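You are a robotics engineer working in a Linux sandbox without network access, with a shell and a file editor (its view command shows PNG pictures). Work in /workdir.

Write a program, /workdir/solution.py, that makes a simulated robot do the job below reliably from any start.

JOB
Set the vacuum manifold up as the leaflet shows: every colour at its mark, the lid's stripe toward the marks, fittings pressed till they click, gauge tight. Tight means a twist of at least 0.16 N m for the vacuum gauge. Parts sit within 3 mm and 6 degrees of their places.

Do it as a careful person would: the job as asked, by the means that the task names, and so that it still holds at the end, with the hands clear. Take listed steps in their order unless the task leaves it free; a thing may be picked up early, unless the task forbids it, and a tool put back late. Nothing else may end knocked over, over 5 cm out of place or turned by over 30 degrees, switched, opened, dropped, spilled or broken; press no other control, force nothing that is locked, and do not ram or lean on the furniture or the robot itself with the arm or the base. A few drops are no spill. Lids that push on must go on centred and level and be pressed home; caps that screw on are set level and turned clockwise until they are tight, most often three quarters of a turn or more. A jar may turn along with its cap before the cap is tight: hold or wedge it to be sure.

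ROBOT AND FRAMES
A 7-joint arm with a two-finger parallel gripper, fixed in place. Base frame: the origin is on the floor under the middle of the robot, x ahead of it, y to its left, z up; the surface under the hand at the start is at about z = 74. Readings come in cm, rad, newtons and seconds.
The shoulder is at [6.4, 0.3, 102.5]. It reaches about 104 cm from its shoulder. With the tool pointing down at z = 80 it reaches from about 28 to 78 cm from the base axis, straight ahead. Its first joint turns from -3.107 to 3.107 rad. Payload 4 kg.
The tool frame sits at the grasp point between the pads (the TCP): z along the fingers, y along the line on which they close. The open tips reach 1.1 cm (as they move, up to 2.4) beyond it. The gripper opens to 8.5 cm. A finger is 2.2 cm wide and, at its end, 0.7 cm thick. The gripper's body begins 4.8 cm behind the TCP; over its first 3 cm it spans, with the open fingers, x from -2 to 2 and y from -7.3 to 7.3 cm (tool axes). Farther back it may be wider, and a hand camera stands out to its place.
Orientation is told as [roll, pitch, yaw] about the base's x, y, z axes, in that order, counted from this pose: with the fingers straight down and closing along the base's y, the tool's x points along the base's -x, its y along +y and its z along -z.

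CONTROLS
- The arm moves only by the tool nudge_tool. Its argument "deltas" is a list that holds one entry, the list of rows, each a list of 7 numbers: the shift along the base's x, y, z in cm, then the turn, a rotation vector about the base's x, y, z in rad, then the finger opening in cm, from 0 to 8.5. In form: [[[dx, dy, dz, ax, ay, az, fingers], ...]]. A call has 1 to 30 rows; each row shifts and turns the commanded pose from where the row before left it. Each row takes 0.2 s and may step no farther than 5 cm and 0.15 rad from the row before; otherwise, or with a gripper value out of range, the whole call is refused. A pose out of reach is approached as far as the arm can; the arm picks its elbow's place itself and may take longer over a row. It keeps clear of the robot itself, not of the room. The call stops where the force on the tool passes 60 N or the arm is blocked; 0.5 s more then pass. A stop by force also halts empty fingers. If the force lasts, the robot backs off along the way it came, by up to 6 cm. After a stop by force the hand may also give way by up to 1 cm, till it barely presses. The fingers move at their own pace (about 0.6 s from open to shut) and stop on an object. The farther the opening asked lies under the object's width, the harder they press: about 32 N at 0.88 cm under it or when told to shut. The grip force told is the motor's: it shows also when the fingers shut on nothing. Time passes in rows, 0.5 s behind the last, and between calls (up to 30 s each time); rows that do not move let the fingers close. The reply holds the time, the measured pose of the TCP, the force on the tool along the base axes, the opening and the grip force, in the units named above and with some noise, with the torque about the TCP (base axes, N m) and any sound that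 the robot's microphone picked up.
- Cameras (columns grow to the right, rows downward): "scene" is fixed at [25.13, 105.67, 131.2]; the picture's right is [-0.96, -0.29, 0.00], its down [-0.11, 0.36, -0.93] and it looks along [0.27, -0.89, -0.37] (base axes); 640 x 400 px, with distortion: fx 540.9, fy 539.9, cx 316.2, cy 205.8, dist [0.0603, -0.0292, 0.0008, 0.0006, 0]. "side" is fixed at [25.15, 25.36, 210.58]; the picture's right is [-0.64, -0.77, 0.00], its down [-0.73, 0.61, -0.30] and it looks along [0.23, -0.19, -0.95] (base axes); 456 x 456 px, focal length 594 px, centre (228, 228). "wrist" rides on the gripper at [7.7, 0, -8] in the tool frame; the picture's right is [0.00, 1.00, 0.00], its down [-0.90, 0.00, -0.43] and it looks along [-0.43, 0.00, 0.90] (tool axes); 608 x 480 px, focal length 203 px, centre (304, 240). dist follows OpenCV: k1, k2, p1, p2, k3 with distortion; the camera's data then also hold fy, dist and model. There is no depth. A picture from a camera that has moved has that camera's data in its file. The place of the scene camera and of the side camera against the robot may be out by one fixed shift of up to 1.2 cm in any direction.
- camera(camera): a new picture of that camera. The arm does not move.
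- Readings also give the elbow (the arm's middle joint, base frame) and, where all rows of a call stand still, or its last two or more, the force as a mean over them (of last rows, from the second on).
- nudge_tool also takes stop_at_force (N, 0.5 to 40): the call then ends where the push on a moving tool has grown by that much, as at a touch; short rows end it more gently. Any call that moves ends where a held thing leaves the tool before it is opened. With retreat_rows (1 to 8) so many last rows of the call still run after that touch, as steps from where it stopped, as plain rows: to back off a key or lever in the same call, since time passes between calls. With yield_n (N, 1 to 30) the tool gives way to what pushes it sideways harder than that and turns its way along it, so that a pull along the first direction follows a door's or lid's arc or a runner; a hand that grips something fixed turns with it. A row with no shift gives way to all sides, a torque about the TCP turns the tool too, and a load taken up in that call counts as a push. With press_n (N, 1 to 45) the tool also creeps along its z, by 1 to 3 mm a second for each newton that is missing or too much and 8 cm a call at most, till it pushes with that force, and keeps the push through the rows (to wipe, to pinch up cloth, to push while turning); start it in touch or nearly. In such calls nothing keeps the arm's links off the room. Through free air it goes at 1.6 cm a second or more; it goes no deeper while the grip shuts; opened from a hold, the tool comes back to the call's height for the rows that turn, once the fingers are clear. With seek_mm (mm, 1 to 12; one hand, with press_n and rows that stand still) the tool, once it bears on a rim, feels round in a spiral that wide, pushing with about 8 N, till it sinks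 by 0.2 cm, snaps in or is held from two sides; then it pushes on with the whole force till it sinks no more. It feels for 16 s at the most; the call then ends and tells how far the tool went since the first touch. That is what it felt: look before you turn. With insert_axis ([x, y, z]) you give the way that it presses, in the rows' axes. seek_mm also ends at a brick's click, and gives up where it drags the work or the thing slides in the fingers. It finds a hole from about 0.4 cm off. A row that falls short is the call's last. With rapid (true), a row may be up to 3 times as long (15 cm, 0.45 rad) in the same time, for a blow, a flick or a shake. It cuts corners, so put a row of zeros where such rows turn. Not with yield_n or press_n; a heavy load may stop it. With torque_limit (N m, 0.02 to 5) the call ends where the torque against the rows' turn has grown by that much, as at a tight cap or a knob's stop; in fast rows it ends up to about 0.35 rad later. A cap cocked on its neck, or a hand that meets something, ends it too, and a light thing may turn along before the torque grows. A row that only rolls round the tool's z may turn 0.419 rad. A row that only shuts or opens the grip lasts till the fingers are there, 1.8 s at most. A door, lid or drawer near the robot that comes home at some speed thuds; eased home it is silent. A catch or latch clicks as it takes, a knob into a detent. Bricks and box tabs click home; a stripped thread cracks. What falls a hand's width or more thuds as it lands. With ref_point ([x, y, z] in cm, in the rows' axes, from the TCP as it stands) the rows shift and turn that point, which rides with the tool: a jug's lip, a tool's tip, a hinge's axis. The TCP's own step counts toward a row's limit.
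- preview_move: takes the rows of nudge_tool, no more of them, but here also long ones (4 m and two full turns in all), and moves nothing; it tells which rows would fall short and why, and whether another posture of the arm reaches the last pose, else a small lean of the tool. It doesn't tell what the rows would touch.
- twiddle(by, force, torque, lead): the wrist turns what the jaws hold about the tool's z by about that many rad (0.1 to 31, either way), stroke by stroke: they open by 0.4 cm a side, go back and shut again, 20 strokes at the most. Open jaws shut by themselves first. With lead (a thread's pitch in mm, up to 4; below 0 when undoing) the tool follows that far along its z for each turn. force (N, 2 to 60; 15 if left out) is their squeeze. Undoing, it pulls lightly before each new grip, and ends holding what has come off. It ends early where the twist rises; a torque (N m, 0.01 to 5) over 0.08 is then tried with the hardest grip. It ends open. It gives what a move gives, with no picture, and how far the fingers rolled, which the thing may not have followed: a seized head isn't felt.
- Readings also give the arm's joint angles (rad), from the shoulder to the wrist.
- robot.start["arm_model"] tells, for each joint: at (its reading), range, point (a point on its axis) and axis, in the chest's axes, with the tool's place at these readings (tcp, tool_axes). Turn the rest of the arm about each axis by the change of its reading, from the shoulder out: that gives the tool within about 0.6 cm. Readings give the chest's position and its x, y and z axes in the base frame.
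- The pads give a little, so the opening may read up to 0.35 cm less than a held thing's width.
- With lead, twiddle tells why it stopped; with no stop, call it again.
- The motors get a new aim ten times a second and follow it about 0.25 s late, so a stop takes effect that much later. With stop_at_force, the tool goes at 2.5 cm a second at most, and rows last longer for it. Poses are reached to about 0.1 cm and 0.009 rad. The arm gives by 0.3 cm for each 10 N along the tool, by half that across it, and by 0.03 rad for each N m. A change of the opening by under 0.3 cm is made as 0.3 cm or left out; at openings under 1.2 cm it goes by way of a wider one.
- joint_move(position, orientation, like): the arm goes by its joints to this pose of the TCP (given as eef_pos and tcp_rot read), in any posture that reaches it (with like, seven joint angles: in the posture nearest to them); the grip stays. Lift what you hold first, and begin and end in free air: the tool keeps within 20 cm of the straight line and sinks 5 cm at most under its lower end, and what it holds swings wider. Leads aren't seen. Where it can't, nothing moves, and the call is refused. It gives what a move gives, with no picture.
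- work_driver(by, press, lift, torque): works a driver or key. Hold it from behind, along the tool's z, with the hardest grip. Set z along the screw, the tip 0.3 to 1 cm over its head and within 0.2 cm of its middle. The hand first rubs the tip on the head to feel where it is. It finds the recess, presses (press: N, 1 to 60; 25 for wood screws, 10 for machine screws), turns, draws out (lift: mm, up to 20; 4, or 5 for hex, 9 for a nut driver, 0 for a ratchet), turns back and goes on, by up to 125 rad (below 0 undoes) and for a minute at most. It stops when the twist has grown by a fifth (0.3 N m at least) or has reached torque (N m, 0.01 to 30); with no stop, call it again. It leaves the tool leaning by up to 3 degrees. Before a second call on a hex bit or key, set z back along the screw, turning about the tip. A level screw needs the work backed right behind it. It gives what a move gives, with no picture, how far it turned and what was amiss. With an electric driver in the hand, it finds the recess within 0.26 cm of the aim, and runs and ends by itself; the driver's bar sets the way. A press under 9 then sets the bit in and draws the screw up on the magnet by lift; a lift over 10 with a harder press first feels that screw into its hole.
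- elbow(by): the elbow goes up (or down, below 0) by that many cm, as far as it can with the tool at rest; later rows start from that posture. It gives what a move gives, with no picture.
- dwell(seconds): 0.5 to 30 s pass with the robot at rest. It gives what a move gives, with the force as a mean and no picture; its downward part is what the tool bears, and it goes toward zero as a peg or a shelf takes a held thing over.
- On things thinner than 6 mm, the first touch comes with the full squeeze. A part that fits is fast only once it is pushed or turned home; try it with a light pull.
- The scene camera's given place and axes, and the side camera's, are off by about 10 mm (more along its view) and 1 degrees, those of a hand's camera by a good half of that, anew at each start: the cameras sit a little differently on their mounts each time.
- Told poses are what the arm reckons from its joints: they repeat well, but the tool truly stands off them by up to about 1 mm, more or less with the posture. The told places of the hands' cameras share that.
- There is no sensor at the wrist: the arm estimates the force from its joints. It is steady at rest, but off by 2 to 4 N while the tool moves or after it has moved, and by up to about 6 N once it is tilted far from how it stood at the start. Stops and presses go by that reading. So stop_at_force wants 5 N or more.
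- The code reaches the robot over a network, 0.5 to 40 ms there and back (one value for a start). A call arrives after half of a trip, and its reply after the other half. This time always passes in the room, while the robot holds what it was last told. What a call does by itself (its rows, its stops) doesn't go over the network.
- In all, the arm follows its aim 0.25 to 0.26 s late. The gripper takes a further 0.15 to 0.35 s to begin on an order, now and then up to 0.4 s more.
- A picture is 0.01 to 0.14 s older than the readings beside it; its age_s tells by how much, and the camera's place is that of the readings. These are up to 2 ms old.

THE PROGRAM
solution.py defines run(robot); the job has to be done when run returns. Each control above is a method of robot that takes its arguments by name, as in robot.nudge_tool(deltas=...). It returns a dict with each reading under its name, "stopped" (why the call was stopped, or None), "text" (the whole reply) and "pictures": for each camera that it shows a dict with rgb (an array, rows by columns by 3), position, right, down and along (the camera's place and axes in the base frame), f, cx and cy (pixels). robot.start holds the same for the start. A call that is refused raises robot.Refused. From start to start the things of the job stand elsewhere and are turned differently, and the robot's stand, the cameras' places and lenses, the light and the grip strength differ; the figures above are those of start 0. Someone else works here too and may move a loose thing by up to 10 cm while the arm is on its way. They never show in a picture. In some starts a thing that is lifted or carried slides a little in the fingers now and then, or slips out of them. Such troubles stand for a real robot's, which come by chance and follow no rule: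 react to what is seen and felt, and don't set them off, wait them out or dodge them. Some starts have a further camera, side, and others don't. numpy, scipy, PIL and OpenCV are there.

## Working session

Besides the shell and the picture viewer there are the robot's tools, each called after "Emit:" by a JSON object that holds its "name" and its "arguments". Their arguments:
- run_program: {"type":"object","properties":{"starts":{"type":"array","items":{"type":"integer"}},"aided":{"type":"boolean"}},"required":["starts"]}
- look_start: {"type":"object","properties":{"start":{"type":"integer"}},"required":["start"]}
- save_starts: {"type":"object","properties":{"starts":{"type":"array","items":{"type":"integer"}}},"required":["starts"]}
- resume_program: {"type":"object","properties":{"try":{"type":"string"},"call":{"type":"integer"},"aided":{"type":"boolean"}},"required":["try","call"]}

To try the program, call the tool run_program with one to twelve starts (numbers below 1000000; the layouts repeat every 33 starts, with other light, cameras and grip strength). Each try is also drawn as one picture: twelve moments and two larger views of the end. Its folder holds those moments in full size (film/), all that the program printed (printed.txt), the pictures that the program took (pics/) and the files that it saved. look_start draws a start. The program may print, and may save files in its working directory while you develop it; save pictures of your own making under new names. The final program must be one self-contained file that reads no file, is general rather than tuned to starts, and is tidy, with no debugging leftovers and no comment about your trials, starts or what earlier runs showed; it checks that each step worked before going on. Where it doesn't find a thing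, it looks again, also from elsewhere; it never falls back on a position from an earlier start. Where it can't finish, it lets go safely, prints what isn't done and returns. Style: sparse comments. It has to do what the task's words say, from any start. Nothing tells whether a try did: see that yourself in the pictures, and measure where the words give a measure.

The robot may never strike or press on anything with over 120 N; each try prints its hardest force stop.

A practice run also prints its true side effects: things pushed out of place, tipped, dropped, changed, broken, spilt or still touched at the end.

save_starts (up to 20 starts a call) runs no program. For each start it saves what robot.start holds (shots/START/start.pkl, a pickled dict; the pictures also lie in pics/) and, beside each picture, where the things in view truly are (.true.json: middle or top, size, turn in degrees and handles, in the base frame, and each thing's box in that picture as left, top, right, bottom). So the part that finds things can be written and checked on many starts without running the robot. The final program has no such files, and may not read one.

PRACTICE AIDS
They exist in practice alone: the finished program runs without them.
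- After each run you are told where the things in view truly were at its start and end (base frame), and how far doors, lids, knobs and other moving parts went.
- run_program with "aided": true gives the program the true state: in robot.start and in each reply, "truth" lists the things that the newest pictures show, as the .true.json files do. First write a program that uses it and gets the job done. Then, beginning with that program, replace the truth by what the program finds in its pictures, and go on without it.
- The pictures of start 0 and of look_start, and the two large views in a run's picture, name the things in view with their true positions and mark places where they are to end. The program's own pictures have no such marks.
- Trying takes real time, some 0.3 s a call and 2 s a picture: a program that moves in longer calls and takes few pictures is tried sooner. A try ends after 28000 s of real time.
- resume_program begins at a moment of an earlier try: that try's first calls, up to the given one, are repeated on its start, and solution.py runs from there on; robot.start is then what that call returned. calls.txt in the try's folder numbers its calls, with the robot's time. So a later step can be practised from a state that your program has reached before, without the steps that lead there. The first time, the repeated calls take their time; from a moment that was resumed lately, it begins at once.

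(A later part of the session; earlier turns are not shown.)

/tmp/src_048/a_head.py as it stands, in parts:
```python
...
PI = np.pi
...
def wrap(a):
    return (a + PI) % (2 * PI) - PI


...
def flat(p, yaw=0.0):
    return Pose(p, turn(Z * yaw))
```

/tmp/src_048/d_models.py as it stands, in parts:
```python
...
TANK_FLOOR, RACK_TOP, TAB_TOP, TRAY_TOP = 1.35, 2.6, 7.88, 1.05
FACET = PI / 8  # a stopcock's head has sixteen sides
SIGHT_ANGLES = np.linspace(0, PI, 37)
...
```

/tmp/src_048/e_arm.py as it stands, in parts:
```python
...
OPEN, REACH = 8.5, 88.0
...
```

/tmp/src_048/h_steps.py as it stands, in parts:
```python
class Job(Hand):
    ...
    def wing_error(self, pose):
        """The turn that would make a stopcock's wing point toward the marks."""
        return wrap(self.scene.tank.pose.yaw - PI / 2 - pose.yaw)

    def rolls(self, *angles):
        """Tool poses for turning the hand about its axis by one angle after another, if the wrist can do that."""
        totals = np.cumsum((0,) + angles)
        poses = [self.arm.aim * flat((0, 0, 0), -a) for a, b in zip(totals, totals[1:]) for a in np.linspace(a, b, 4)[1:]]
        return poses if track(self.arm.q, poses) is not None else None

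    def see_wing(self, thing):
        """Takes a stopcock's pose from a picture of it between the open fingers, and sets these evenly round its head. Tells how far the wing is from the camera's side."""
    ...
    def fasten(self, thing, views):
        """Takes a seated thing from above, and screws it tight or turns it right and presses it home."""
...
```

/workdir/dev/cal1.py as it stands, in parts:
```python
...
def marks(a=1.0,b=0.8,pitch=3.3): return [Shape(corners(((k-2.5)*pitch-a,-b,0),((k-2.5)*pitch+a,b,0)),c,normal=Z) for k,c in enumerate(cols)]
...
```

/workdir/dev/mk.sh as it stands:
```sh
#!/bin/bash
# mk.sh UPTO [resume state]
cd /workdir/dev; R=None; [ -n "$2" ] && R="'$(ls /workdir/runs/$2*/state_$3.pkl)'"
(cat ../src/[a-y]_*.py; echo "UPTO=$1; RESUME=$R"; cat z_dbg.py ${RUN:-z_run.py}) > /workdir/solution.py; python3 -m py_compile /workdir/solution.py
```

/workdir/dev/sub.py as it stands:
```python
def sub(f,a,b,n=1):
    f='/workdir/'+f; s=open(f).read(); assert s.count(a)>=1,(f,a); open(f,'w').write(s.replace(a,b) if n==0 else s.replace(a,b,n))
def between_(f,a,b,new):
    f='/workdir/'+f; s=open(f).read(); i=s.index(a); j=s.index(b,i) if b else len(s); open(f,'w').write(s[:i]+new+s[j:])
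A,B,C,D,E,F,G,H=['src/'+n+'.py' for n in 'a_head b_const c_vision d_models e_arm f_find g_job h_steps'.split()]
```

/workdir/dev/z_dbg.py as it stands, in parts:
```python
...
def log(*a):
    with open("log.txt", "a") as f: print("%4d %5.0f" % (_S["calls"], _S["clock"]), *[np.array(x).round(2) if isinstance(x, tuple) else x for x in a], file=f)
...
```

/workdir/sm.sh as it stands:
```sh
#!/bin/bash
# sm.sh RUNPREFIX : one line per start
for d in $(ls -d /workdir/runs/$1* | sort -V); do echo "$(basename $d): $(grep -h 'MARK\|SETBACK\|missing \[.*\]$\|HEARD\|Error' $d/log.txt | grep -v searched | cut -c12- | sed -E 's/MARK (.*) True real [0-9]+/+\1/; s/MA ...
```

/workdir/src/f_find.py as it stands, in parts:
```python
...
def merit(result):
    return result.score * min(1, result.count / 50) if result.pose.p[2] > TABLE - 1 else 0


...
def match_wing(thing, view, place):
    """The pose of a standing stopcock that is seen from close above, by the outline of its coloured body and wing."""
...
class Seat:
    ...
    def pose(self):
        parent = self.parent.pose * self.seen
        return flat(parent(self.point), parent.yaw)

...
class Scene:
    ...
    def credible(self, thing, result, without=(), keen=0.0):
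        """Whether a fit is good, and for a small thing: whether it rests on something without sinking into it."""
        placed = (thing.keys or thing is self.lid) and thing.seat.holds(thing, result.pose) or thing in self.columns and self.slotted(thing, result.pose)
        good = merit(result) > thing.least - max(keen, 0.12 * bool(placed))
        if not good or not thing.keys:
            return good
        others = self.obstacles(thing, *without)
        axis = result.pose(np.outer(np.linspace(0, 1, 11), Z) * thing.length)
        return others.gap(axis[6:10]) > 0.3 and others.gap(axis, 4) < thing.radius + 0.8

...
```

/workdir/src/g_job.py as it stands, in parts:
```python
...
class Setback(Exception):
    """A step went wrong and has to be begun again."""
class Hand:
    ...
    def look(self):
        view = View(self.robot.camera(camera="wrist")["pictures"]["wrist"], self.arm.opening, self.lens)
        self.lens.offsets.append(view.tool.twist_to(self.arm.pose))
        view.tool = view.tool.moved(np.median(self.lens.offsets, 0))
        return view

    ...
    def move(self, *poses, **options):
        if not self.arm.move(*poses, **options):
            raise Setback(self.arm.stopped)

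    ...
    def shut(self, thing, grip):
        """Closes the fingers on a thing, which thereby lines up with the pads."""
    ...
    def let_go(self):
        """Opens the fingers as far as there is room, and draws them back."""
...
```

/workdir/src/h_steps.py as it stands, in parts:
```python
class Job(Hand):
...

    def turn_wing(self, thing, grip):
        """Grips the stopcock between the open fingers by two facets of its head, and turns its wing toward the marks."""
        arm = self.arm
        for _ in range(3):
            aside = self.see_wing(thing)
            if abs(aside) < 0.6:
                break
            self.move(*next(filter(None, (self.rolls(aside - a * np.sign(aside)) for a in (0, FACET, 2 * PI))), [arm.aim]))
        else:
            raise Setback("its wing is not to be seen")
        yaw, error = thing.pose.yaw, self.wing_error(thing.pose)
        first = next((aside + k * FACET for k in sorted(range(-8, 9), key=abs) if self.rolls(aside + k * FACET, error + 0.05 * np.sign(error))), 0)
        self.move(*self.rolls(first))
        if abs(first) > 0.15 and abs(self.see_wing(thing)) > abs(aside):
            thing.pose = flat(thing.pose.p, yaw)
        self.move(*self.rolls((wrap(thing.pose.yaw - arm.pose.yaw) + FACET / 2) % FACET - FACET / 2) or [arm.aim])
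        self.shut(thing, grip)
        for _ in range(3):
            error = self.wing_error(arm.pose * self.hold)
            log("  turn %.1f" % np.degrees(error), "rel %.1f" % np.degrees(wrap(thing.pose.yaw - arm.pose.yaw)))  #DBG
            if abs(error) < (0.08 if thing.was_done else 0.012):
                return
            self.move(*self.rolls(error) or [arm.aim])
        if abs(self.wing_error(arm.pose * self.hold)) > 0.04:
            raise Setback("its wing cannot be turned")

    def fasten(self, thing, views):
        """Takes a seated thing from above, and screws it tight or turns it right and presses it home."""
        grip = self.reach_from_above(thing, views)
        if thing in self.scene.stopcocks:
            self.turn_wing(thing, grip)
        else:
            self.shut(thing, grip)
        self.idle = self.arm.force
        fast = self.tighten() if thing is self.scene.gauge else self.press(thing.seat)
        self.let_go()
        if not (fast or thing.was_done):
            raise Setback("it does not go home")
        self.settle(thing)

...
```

```bash
cd /workdir/dev; python3 - <<'E'
from sub import *
sub(D,"FACET = PI / 8  # a stopcock's head has sixteen sides","FACET = PI / 4  # a stopcock's head has eight sides, with a corner over the wing")
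between_(H,"    def turn_wing(self, thing, grip):","    def fasten(self, thing, views):",'''    def grip_flats(self, thing, grip):
        """Grips the stopcock between the open fingers by two flats of its head, so that the wrist can turn its wing toward the marks."""
        arm = self.arm
        for _ in range(3):
            aside = self.see_wing(thing)
            if abs(aside) < 0.6:
                break
            self.move(*next(filter(None, (self.rolls(aside - a * np.sign(aside)) for a in (0, FACET / 2, 2 * PI))), [arm.aim]))
        else:
            raise Setback("its wing is not to be seen")
        yaw, error = thing.pose.yaw, self.wing_error(thing.pose)
        flats = sorted(aside + FACET * np.arange(-3.5, 4), key=lambda roll: abs(roll - 0.9 * aside))
        first = next((roll for roll in flats if self.rolls(roll, error + 0.05 * np.sign(error))), 0)
        self.move(*self.rolls(first))
        if abs(first) > 0.15 and abs(self.see_wing(thing)) > abs(aside):
            thing.pose = flat(thing.pose.p, yaw)
        self.move(*self.rolls((thing.pose.yaw - arm.pose.yaw) % FACET - FACET / 2) or [arm.aim])
        self.shut(thing, grip)

    def turn_wing(self, thing):
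        """Turns the held stopcock's wing toward the marks, and sees that it has followed."""
        arm = self.arm
        for _ in range(3):
            error = self.wing_error(arm.pose * self.hold)
            log("  turn %.1f" % np.degrees(error), "rel %.1f" % np.degrees(wrap(thing.pose.yaw - arm.pose.yaw)))  #DBG
            if abs(error) < (0.08 if thing.was_done else 0.012):
                break
            self.move(*self.rolls(error) or [arm.aim])
        now = arm.pose * self.hold
        if abs(self.wing_error(now)) > (0.08 if thing.was_done else 0.04):
            raise Setback("its wing cannot be turned")
        if abs(wrap(now.yaw - arm.pose.yaw)) < 0.6 and self.slid is not thing:
            seen = match_wing(thing, self.look(), now.p)
            log("  turned wing %.1f score %.2f" % (np.degrees(self.wing_error(seen.pose)), seen.score))  #DBG
            if seen.score > 0.8 and abs(self.wing_error(seen.pose)) > 0.1:
                self.slid = thing
                self.let_go()
                raise Setback("its wing has not followed")

''')
sub(H,"            self.turn_wing(thing, grip)\n","            self.grip_flats(thing, grip)\n            self.turn_wing(thing)\n")
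sub(F,"""        good = merit(result) > thing.least - max(keen, 0.12 * bool(placed))
""","""        good = merit(result) > thing.least - max(keen, 0.12 * bool(placed)) and (not thing.seat or np.hypot(*result.pose.p[:2]) < REACH)
""")
E
grep -n "\.sure\b" ../src/*.py | cut -c1-150; grep -n "sure" ../src/d_models.py; ./mk.sh 123456; cp -r /workdir/src /tmp/src_049
```

```text
../src/h_steps.py:15:            if result.count > 40 and result.score < 1.3 * thing.sure:
../src/h_steps.py:20:                there = result.score > thing.sure
131:    colour, spin, least, sure, pitches, facing = None, 1e-4, 0.33, 0.2, (90, 0, -20, 20), 180
198:    least, sure, pitches = 0.45, 0.35, (90, -90, 0, -30, 30, 62)
317:    pivot, spin, least, sure = (0, 0, LID_TOP), 0.1, 0.5, 0.33
```

```bash
cd /workdir/dev; python3 - <<'E'
from sub import *
sub(D,"    least, sure, pitches = 0.45, 0.35, (90, -90, 0, -30, 30, 62)","    least, pitches = 0.45, (90, -90, 0, -30, 30, 62)")
E
./mk.sh 123456; cp -r /workdir/src/* /tmp/src_049/; python3 -m pyflakes ../solution.py 2>/dev/null | head; python3 - <<'E'
import numpy as np
F=np.pi/4
for aside in (0.05,-0.05,0.3,-0.5):
    print(np.degrees(sorted(aside+F*np.arange(-3.5,4),key=lambda r:abs(r-0.9*aside))).round(0))
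E
```

```text
[ -20.   25.  -65.   70. -110.  115. -155.  160.]
[  20.  -25.   65.  -70.  110. -115.  155. -160.]
[  -5.   40.  -50.   85.  -95.  130. -140.  175.]
[  -6.  -51.   39.  -96.   84. -141.  129. -186.]
```

Emit:
{"name": "run_program", "arguments": {"starts": [207,203,210,223,226,211,224]}}

```text
start 207: the program ran to its end; ended at 2924 s after 1742 calls; force stops 0; side effects: column red on the floor; picture: runs/049_start207/film.png
truly, at the start (base frame, cm): manifold tank middle [61.7, -0.3, 79.1], turned -92.0 degrees; collection rack middle [65.5, -29.1, 79.0], turned -81.0 degrees; manifold lid middle [55.0, -30.6, 76.4], turned -96.0 degrees; red collection tube middle [61.7, 34.7, 79.2], turned -90.0 degrees; yellow collection tube middle [61.7, 22.1, 79.2], turned -90.0 degrees; green collection tube middle [61.7, 30.5, 79.2], turned -90.0 degrees; blue collection tube middle [61.7, 38.9, 79.2], turned -90.0 degrees; purple collection tube middle [61.7, 26.3, 79.2], turned -90.0 degrees; red stopcock middle [43.4, 31.2, 75.6], turned 16.0 degrees; red filter column middle [43.1, 39.0, 75.8], turned 0.0 degrees; yellow stopcock middle [38.7, 21.2, 74.5], turned -180.0 degrees; yellow filter column middle [50.7, 31.9, 75.9], turned 169.0 degrees; green stopcock middle [49.0, 24.2, 75.6], turned 58.0 degrees; green filter column middle [57.5, 31.4, 75.9], turned 174.0 degrees; blanking plug middle [37.6, -21.4, 74.6], turned -137.0 degrees; blue stopcock middle [47.2, 44.2, 74.5], turned -2.0 degrees
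truly, at the end (base frame, cm): manifold tank middle [62.6, -5.4, 79.1], turned -91.0 degrees; collection rack middle [63.0, -2.1, 79.3], turned -91.0 degrees; manifold lid middle [62.9, -2.3, 84.9], turned -91.0 degrees; red collection tube middle [63.1, 6.2, 79.5], turned 135.0 degrees; yellow collection tube middle [63.0, 2.9, 79.5], turned 104.0 degrees; green collection tube middle [63.1, -0.4, 79.5], turned -25.0 degrees; blue collection tube middle [63.0, -7.1, 79.5], turned -94.0 degrees; purple collection tube middle [62.9, -10.4, 79.5], turned 119.0 degrees; red stopcock middle [72.2, -7.5, 74.5], turned 163.0 degrees; red filter column middle [22.9, 22.8, 0.8], turned 154.0 degrees; yellow stopcock middle [62.7, 2.7, 87.1], turned -89.0 degrees; yellow filter column middle [63.0, 2.7, 91.4], turned -17.0 degrees; green stopcock middle [62.7, -0.6, 87.1], turned -91.0 degrees; green filter column middle [62.9, -0.6, 91.4], turned 87.0 degrees; blanking plug middle [62.9, -3.9, 86.7], turned -150.0 degrees; blue stopcock middle [62.6, -7.2, 87.1], turned -91.0 degrees
Not done: red stopcock, red column

start 203: the program ran to its end; ended at 1971 s after 1171 calls; force stops 0; side effects: none; picture: runs/049_start203/film.png
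truly, at the start (base frame, cm): manifold tank middle [63.4, -5.0, 79.1], turned -68.0 degrees; collection rack middle [77.3, -37.5, 78.7], turned -35.0 degrees; manifold lid middle [59.5, -38.0, 76.4], turned -91.0 degrees; red collection tube middle [66.7, 29.7, 79.2], turned -90.0 degrees; yellow collection tube middle [66.7, 17.1, 79.2], turned -90.0 degrees; green collection tube middle [66.7, 25.5, 79.2], turned -90.0 degrees; blue collection tube middle [66.7, 33.9, 79.2], turned -90.0 degrees; purple collection tube middle [66.7, 21.3, 79.2], turned -90.0 degrees; red stopcock middle [67.7, 38.9, 74.5], turned 86.0 degrees; red filter column middle [58.7, 25.5, 78.9], turned -90.0 degrees; yellow stopcock middle [47.5, 36.2, 75.6], turned -9.0 degrees; yellow filter column middle [43.6, 35.9, 74.8], turned 171.0 degrees; green stopcock middle [54.9, 27.6, 75.6], turned -63.0 degrees; green filter column middle [44.2, 18.2, 75.3], turned 131.0 degrees; blanking plug middle [45.5, -21.1, 74.6], turned -73.0 degrees; blue stopcock middle [62.1, 38.3, 74.8], turned 52.0 degrees
truly, at the end (base frame, cm): manifold tank middle [63.4, -5.0, 79.1], turned -69.0 degrees; collection rack middle [62.6, -1.8, 79.3], turned 111.0 degrees; manifold lid middle [62.4, -2.0, 84.9], turned -69.0 degrees; red collection tube middle [59.7, 5.9, 79.5], turned -39.0 degrees; yellow collection tube middle [60.9, 2.7, 79.5], turned 141.0 degrees; green collection tube middle [62.0, -0.3, 79.5], turned -159.0 degrees; blue collection tube middle [64.4, -6.4, 79.5], turned 126.0 degrees; purple collection tube middle [65.6, -9.5, 79.5], turned 156.0 degrees; red stopcock middle [59.2, 5.6, 87.1], turned -67.0 degrees; red filter column middle [59.4, 5.7, 91.4], turned 155.0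 degrees; yellow stopcock middle [60.4, 2.5, 87.1], turned -68.0 degrees; yellow filter column middle [60.6, 2.6, 91.4], turned 85.0 degrees; green stopcock middle [61.6, -0.5, 87.1], turned -69.0 degrees; green filter column middle [61.8, -0.4, 91.4], turned -177.0 degrees; blanking plug middle [63.1, -3.5, 86.7], turned -159.0 degrees; blue stopcock middle [64.0, -6.7, 87.1], turned -69.0 degrees
The manifold is set up.

start 210: the program ran to its end; ended at 2028 s after 1210 calls; force stops 0; side effects: none; picture: runs/049_start210/film.png
truly, at the start (base frame, cm): manifold tank middle [59.8, -10.0, 79.1], turned -100.0 degrees; collection rack middle [69.6, -46.3, 78.9], turned -29.0 degrees; manifold lid middle [54.0, -42.9, 76.4], turned -92.0 degrees; red collection tube middle [61.8, 24.8, 79.2], turned -96.0 degrees; yellow collection tube middle [60.5, 12.3, 79.2], turned -96.0 degrees; green collection tube middle [61.4, 20.6, 79.2], turned -96.0 degrees; blue collection tube middle [62.3, 29.0, 79.2], turned -96.0 degrees; purple collection tube middle [60.9, 16.5, 79.2], turned -96.0 degrees; red stopcock middle [62.8, 34.1, 74.5], turned 69.0 degrees; red filter column middle [57.0, 32.7, 75.8], turned 137.0 degrees; yellow stopcock middle [48.8, 21.5, 75.6], turned -72.0 degrees; yellow filter column middle [57.7, 25.0, 75.9], turned 153.0 degrees; green stopcock middle [56.1, 14.3, 75.6], turned 142.0 degrees; green filter column middle [37.7, 22.0, 74.8], turned -169.0 degrees; blanking plug middle [48.2, -18.8, 74.6], turned -92.0 degrees; blue stopcock middle [40.8, 25.7, 75.6], turned 116.0 degrees
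truly, at the end (base frame, cm): manifold tank middle [59.8, -10.0, 79.1], turned -100.0 degrees; collection rack middle [60.8, -7.0, 79.3], turned 80.0 degrees; manifold lid middle [60.7, -7.0, 84.9], turned -100.0 degrees; red collection tube middle [62.3, 1.2, 79.5], turned 125.0 degrees; yellow collection tube middle [61.8, -2.1, 79.5], turned -130.0 degrees; green collection tube middle [61.2, -5.3, 79.5], turned 170.0 degrees; blue collection tube middle [60.0, -11.8, 79.5], turned 95.0 degrees; purple collection tube middle [59.5, -15.1, 79.5], turned 80.0 degrees; red stopcock middle [61.8, 1.2, 87.1], turned -100.0 degrees; red filter column middle [62.1, 1.1, 91.4], turned -123.0 degrees; yellow stopcock middle [61.3, -2.1, 87.1], turned -100.0 degrees; yellow filter column middle [61.5, -2.1, 91.4], turned 111.0 degrees; green stopcock middle [60.7, -5.3, 87.1], turned -100.0 degrees; green filter column middle [61.0, -5.4, 91.4], turned 9.0 degrees; blanking plug middle [60.4, -8.6, 86.7], turned 159.0 degrees; blue stopcock middle [59.5, -11.8, 87.1], turned -101.0 degrees
The manifold is set up.

start 223: the program ran to its end; ended at 1949 s after 1206 calls; force stops 0; side effects: none; picture: runs/049_start223/film.png
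truly, at the start (base frame, cm): manifold tank middle [66.9, 1.5, 79.1], turned 93.0 degrees; collection rack middle [76.3, -32.5, 78.8], turned -146.0 degrees; manifold lid middle [59.2, -28.4, 76.4], turned -89.0 degrees; red collection tube middle [66.7, 34.7, 79.2], turned -90.0 degrees; yellow collection tube middle [66.7, 22.1, 79.2], turned -90.0 degrees; green collection tube middle [66.7, 30.5, 79.2], turned -90.0 degrees; blue collection tube middle [66.7, 38.9, 79.2], turned -90.0 degrees; purple collection tube middle [66.7, 26.3, 79.2], turned -90.0 degrees; red stopcock middle [67.2, 44.2, 74.5], turned 117.0 degrees; red filter column middle [55.3, 36.6, 75.9], turned 150.0 degrees; yellow stopcock middle [46.5, 27.4, 75.6], turned 56.0 degrees; yellow filter column middle [60.7, 41.9, 75.9], turned 135.0 degrees; green stopcock middle [53.0, 31.9, 75.7], turned 147.0 degrees; green filter column middle [61.6, 25.9, 75.9], turned 167.0 degrees; blanking plug middle [48.7, -13.2, 74.6], turned 160.0 degrees; blue stopcock middle [54.7, 23.6, 75.6], turned -12.0 degrees
truly, at the end (base frame, cm): manifold tank middle [66.9, 1.5, 79.1], turned 93.0 degrees; collection rack middle [66.7, -1.7, 79.3], turned -87.0 degrees; manifold lid middle [66.7, -1.7, 84.9], turned 93.0 degrees; red collection tube middle [67.1, -9.9, 79.5], turned -132.0 degrees; yellow collection tube middle [67.1, -6.7, 79.5], turned 49.0 degrees; green collection tube middle [66.9, -3.3, 79.5], turned -176.0 degrees; blue collection tube middle [66.4, 3.2, 79.5], turned -57.0 degrees; purple collection tube middle [66.3, 6.4, 79.5], turned -132.0 degrees; red stopcock middle [67.4, -9.9, 87.1], turned 93.0 degrees; red filter column middle [67.1, -9.9, 91.4], turned -48.0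 degrees; yellow stopcock middle [67.2, -6.6, 87.1], turned 92.0 degrees; yellow filter column middle [66.9, -6.6, 91.4], turned 111.0 degrees; green stopcock middle [67.0, -3.3, 87.1], turned 93.0 degrees; green filter column middle [66.7, -3.3, 91.4], turned 81.0 degrees; blanking plug middle [66.6, 0.0, 86.7], turned -132.0 degrees; blue stopcock middle [66.7, 3.3, 87.1], turned 93.0 degrees
The manifold is set up.

start 226: the program ran to its end; ended at 1859 s after 1140 calls; force stops 0; side effects: none; picture: runs/049_start226/film.png
truly, at the start (base frame, cm): manifold tank middle [54.9, 5.9, 79.1], turned 72.0 degrees; collection rack middle [55.6, -29.3, 79.0], turned 90.0 degrees; manifold lid middle [47.4, -26.3, 76.4], turned -92.0 degrees; red collection tube middle [56.7, 39.7, 79.2], turned -90.0 degrees; yellow collection tube middle [56.7, 27.1, 79.2], turned -90.0 degrees; green collection tube middle [56.7, 35.5, 79.2], turned -90.0 degrees; blue collection tube middle [56.7, 43.9, 79.2], turned -90.0 degrees; purple collection tube middle [56.7, 31.3, 79.2], turned -90.0 degrees; red stopcock middle [53.5, 42.6, 75.6], turned -47.0 degrees; red filter column middle [45.3, 43.4, 75.9], turned 175.0 degrees; yellow stopcock middle [52.5, 46.3, 75.6], turned -34.0 degrees; yellow filter column middle [45.5, 26.6, 75.8], turned -23.0 degrees; green stopcock middle [37.5, 44.3, 75.6], turned -123.0 degrees; green filter column middle [37.0, 33.0, 75.8], turned -141.0 degrees; blanking plug middle [38.0, -14.4, 75.7], turned 1.0 degrees; blue stopcock middle [52.4, 30.7, 75.6], turned 168.0 degrees
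truly, at the end (base frame, cm): manifold tank middle [54.9, 5.9, 79.1], turned 72.0 degrees; collection rack middle [53.7, 3.0, 79.3], turned 72.0 degrees; manifold lid middle [53.5, 3.0, 84.9], turned 72.0 degrees; red collection tube middle [51.2, -4.9, 79.5], turned 72.0 degrees; green collection tube middle [53.3, 1.5, 79.5], turned 146.0 degrees; blue collection tube middle [55.2, 7.7, 79.5], turned -123.0 degrees; red stopcock middle [51.2, -5.0, 87.1], turned 71.0 degrees; red filter column middle [51.0, -4.9, 91.4], turned 14.0 degrees; yellow stopcock middle [52.3, -1.8, 87.1], turned 70.0 degrees; yellow filter column middle [52.0, -1.7, 91.4], turned 116.0 degrees; green stopcock middle [53.3, 1.3, 87.1], turned 73.0 degrees; green filter column middle [53.0, 1.4, 91.4], turned 91.0 degrees; blanking plug middle [54.1, 4.5, 86.7], turned 155.0 degrees; blue stopcock middle [55.4, 7.6, 87.1], turned 71.0 degrees; blue filter column middle [55.1, 7.7, 91.4], turned -62.0 degrees; purple stopcock middle [56.4, 10.7, 87.1], turned 72.0 degrees
The manifold is set up.

start 211: the program ran to its end; ended at 1789 s after 1084 calls; force stops 0; side effects: none; picture: runs/049_start211/film.png
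truly, at the start (base frame, cm): manifold tank middle [63.5, -8.7, 79.1], turned -67.0 degrees; collection rack middle [70.4, -46.4, 79.0], turned -91.0 degrees; manifold lid middle [61.4, -46.2, 76.4], turned -91.0 degrees; red collection tube middle [66.7, 24.7, 79.2], turned -90.0 degrees; yellow collection tube middle [66.7, 12.1, 79.2], turned -90.0 degrees; green collection tube middle [66.7, 20.5, 79.2], turned -90.0 degrees; blue collection tube middle [66.7, 28.9, 79.2], turned -90.0 degrees; purple collection tube middle [66.7, 16.3, 79.2], turned -90.0 degrees; red stopcock middle [54.9, 30.5, 75.6], turned 175.0 degrees; red filter column middle [53.7, 27.3, 75.9], turned 5.0 degrees; yellow stopcock middle [62.6, 30.6, 75.6], turned -106.0 degrees; yellow filter column middle [44.2, 22.8, 75.3], turned 109.0 degrees; green stopcock middle [54.4, 19.1, 75.6], turned -63.0 degrees; green filter column middle [47.8, 28.9, 75.9], turned 158.0 degrees; blanking plug middle [42.6, -30.0, 74.6], turned -118.0 degrees; blue stopcock middle [64.0, 14.5, 75.6], turned -52.0 degrees
truly, at the end (base frame, cm): manifold tank middle [63.5, -8.7, 79.1], turned -67.0 degrees; collection rack middle [62.5, -5.6, 79.3], turned -67.0 degrees; manifold lid middle [62.5, -5.7, 84.9], turned -67.0 degrees; red collection tube middle [59.1, 2.1, 79.5], turned 158.0 degrees; yellow collection tube middle [60.5, -1.0, 79.5], turned 143.0 degrees; green collection tube middle [61.8, -4.1, 79.5], turned -157.0 degrees; blue collection tube middle [64.4, -10.1, 79.5], turned -52.0 degrees; purple collection tube middle [65.7, -13.1, 79.5], turned 53.0 degrees; red stopcock middle [58.9, 1.8, 87.1], turned -67.0 degrees; red filter column middle [59.2, 1.9, 91.4], turned 22.0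 degrees; yellow stopcock middle [60.2, -1.2, 87.1], turned -67.0 degrees; yellow filter column middle [60.5, -1.1, 91.4], turned 119.0 degrees; green stopcock middle [61.6, -4.3, 87.1], turned -67.0 degrees; green filter column middle [61.8, -4.2, 91.4], turned 78.0 degrees; blanking plug middle [63.1, -7.2, 86.7], turned 145.0 degrees; blue stopcock middle [64.2, -10.3, 87.1], turned -67.0 degrees
The manifold is set up.

start 224: the program ran to its end; ended at 643 s after 214 calls; force stops 0; side effects: none; picture: runs/049_start224/film.png
truly, at the start (base frame, cm): manifold tank middle [65.6, -14.4, 79.1], turned -106.0 degrees; collection rack middle [73.5, -52.6, 78.9], turned -54.0 degrees; manifold lid middle [58.1, -47.4, 76.4], turned -91.0 degrees; red collection tube middle [66.7, 19.7, 79.2], turned -90.0 degrees; yellow collection tube middle [66.7, 7.1, 79.2], turned -90.0 degrees; green collection tube middle [66.7, 15.5, 79.2], turned -90.0 degrees; blue collection tube middle [66.7, 23.9, 79.2], turned -90.0 degrees; purple collection tube middle [66.7, 11.3, 79.2], turned -90.0 degrees; red stopcock middle [61.8, 26.2, 75.6], turned -165.0 degrees; red filter column middle [43.3, 14.1, 75.2], turned -97.0 degrees; yellow stopcock middle [45.1, 20.7, 75.3], turned -150.0 degrees; yellow filter column middle [53.9, 26.5, 75.8], turned 153.0 degrees; green stopcock middle [44.4, 25.7, 74.8], turned -163.0 degrees; green filter column middle [54.4, 9.3, 75.9], turned 161.0 degrees; blanking plug middle [48.5, -25.3, 74.6], turned -142.0 degrees; blue stopcock middle [56.0, 14.8, 75.7], turned -43.0 degrees
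truly, at the end (base frame, cm): manifold tank middle [65.6, -14.4, 79.1], turned -106.0 degrees; collection rack middle [73.5, -52.6, 78.9], turned -54.0 degrees; manifold lid middle [58.1, -47.4, 76.4], turned -91.0 degrees; red collection tube middle [66.7, 19.7, 79.2], turned -90.0 degrees; yellow collection tube middle [66.7, 7.1, 79.2], turned -90.0 degrees; green collection tube middle [66.7, 15.5, 79.2], turned -90.0 degrees; blue collection tube middle [66.7, 23.9, 79.2], turned -90.0 degrees; purple collection tube middle [66.7, 11.3, 79.2], turned -90.0 degrees; red stopcock middle [61.8, 26.2, 75.6], turned -165.0 degrees; red filter column middle [43.3, 14.1, 75.2], turned -97.0 degrees; yellow stopcock middle [45.1, 20.7, 75.3], turned -150.0 degrees; yellow filter column middle [53.9, 26.5, 75.8], turned 153.0 degrees; green stopcock middle [44.4, 25.7, 74.8], turned -163.0 degrees; green filter column middle [54.4, 9.3, 75.9], turned 161.0 degrees; blanking plug middle [48.5, -25.3, 74.6], turned -142.0 degrees; blue stopcock middle [56.0, 14.8, 75.7], turned -43.0 degrees
Not done: rack, red tube, yellow tube, green tube, blue tube, purple tube, lid, red stopcock, yellow stopcock, green stopcock, blue stopcock, purple stopcock, plug, red column, yellow column, green column, blue column, purple column
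```

```bash
cd /workdir; ./sm.sh 049; grep -h "turned wing" runs/049*/log.txt | awk '{printf "%s/%s ", $5,$7}'; echo; cut -c1-180 runs/049_start224/log.txt | grep -v "  look" | head -90
```

```text
049_start203: S 156 missing [] +gauge +rack +redT +yT +gT +bT +pT +lid ~snap +yS ~snap +gS ~snap +bS ~snap +plug ~snap +redS ~snap +pS ~snap +redC ~snap +gC ~snap +bC ~snap +pC ~snap +yC MARK end real 2174  [2174s]
049_start207: S 156 missing ['pC'] +gauge +rack +redT +yT ~thud 2x!it has been moved !the held thing left the tool !the fingers met something +bT +pT +gT +lid !it has been moved ~snap +gS !its wing has not followed 2x!it slides in the fingers ~thud !the held thing left the tool !its wing has not followed !it slides in the fingers ~snap +pS ~snap +plug !no grip ~snap +yS !its wing has not followed !no grip ~snap +bS 2x!no grip FAIL(redS) ~snap +pC ~snap +yC ~snap +gC !the fingers met something ~snap +bC FAIL(redC) MARK end real 3221  [3221s]
049_start210: S 149 missing [] +gauge +rack +redT +yT +gT +bT +pT +lid !its wing has not followed ~snap +gS ~snap +plug ~snap +redS !the held thing left the tool ~snap +pS ~snap +bS ~snap +yS ~snap +redC ~snap +gC ~snap +pC ~snap +yC ~snap +bC MARK end real 2135  [2135s]
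049_start211: S 151 missing [] +gauge +rack +redT +yT +gT +bT +pT +lid ~snap +redS ~snap +bS ~snap +pS ~snap +plug ~snap +yS ~snap +gS ~snap +pC ~snap +yC ~snap +gC ~snap +redC ~snap +bC MARK end real 1820  [1820s]
049_start223: S 154 missing [] +gauge +rack +redT +yT +gT +bT +pT +lid ~snap +yS ~snap +bS !its place is not to be seen ~snap +plug ~snap +redS !its wing has not followed ~snap +gS ~snap +pS ~snap +redC ~snap +yC ~snap +pC !no way to the rest pose ~snap +bC ~snap +gC MARK end real 2102  [2102s]
049_start224: S 144 missing ['rack'] +gauge 3x!not found FAIL(rack) MARK end real 751  [751s]
049_start226: S 146 missing [] +gauge +rack +redT +yT +gT +bT +pT +lid ~snap +gS ~snap +plug ~snap +redS ~snap +bS ~snap +yS ~snap +pS ~snap +yC ~snap +gC ~snap +bC ~snap +pC ~snap +redC MARK end real 1857  [1857s]
-0.1/0.92 4.3/0.94 3.8/0.93 -2.6/0.94 3.8/0.93 -3.0/0.95 -6.8/0.93 5.7/0.91 3.8/0.93 6.7/0.91 -6.7/0.92 -4.3/0.93 -1.3/0.92 0.7/0.93 0.7/0.89 -4.3/0.92 1.1/0.93 -0.2/0.93 -1.0/0.89 -1.1/0.91 0.4/0.93 -6.4/0.91 -4.9/0.92 -4.5/0.90 -3.9/0.90 0.9/0.91 -1.8/0.88 2.3/0.92 
  13    22 calibrated 5 True [ 66.77 -11.54  74.  ] -106.15 [ 7.37 -0.19 -8.03] [-0.41 -0.82  0.14] [0.15 0.1  0.25 0.12 0.17] [0.01 0.02 0.01 0.01 0.02]
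  25    45 calibrated 9 True [ 66.76 -11.55  74.  ] -106.18 [ 7.37 -0.2  -8.02] [-0.42 -0.8   0.15] [0.15 0.14 0.25 0.16 0.15 0.15 0.15 0.19 0.16] [0.01 0.03 0.02 0.01 0.03 0.02 0.
  35    55 MARK survey real 144
  35    55 missing ['rack']
  35    55 gauge trouble 0.2
  39    86   refit lid tray 0.70 520 [-0.05 -0.05  0.  ]
  39    86   refit gauge 0.74 505 [-0.03 -0.06  0.04]
  39    86   at [ 47.15 -45.33  75.13] [-0. -0.  1.] yaw -0.1 seat [ 62.3  -26.91  80.6 ]
  39    86   grip cost 0.00 open 5.25 lean 0 [0.   0.   4.25] axis [ 0.  0. -1.] tried 1
  44    98   last look 0.57 176 aside 0.03, all 0.74 [-0.01  0.01  0.  ]
  47   101   at grip [ 0.02 -0.01 -0.03] [3.7 1.9 1. ] None
  48   103   shut 4.20 of 4.15 32.4 [ 2.7  0.7 -0.5] None
  51   105   hold firm 0.60 159 [-0.04  0.05 -0.    0.    0.01  0.   -0.    0.    0.   -0.06] slid 0.69 [-0.02  0.04 -0.05  0.01  0.04  0.   -0.    0.   -0.    0.28]
  54   116   hold firm 0.59 160 [-0.    0.01  0.    0.    0.    0.   -0.    0.   -0.   -0.09] slid 0.65 [ 0.02  0.   -0.03  0.01  0.02  0.   -0.   -0.   -0.    0.21]
  54   116   sight tank 0.69 312 [ 0.04 -0.03 -0.   -0.21]
  54   116   hover error [-0.25  0.13 -0.91 -0.   -0.01  0.  ]
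  56   117   hold firm 0.57 159 [-0.  -0.   0.   0.   0.   0.  -0.  -0.  -0.  -0.1] slid 0.58 [ 0.01 -0.   -0.    0.01  0.01  0.   -0.   -0.   -0.    0.05]
  56   117   sight tank 0.68 296 [ 0.02 -0.07  0.02 -0.2 ]
  56   117   hover error [-0.05 -0.08 -0.11 -0.    0.   -0.  ]
  58   118   over [ 0.03 -0.03  0.82] tilt [ 0.5 -0.2] F [ 2.5  0.2 -0.1]
  59   120   lowered [0.05 0.03 0.5 ] tilt [ 0.5 -0.2] F [1.  0.5 1. ] True
  60   125   push 6 {'seek_mm': 2.0} {'stopped': 'stopped in row 2: it sank and bears again, or is held from two sides; the commanded pose is now the measured one', 'the tool went 
  60   125   sought [-0.17 -0.07 -0.06] tilt [0.5 0.1] F [2.2 0.5 0.4]
  64   129 gauge trouble 0.4
  69   133   refit gauge 0.77 473 [-0.   -0.08 -0.04]
  69   133   at [ 62.28 -26.86  80.51] [ 0. -0.  1.] yaw -61.3 seat [ 62.27 -26.97  80.6 ]
  73   140   last look 0.58 176 aside 0.04, all 0.75 [-0.01 -0.01  0.  ]
  76   144   at grip [ 0.07  0.03 -0.  ] [1.3 0.2 0.8] None
  77   145   shut 4.11 of 4.15 32.2 [ 3.4 -1.6  2.9] None
  78   195   twiddle [ 62.33 -26.85  84.76] None 12.008
  79   254   twiddle [ 62.34 -26.85  84.66] None 12.008
  80   268   twiddle [ 62.21 -26.9   84.69] the twist at the wrist rose to the torque asked for 0.716
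  84   272 MARK gauge True real 346
  84   272 rack trouble 0.2
  95   289   tank 0.84 [-0.03 -0.04  0.  ]
 105   315   tank 0.75 [-0.06 -0.06 -0.  ]
 115   344   tank 0.83 [-0.03 -0.05  0.  ]
 125   375   tank 0.78 [-0.05 -0.03  0.  ]
 125   375   SETBACK not found
 127   394 rack trouble 2.4
 137   408   tank 0.82 [ 0.    0.02 -0.  ]
 147   437   tank 0.83 [-0.02 -0.05 -0.  ]
 157   466   tank 0.80 [-0.04  0.01  0.  ]
 167   496   tank 0.84 [0. 0. 0.]
 167   496   SETBACK not found
 169   513 rack trouble 4.6
 179   526   tank 0.83 [-0.04 -0.01  0.  ]
 189   556   tank 0.84 [ 0.   -0.03  0.  ]
 199   585   tank 0.83 [-0.01  0.01  0.  ]
 209   618   tank 0.81 [-0.05 -0.01 -0.  ]
 209   618   SETBACK not found
 211   636 MARK rack False real 748
 214   643 MARK end real 751
```

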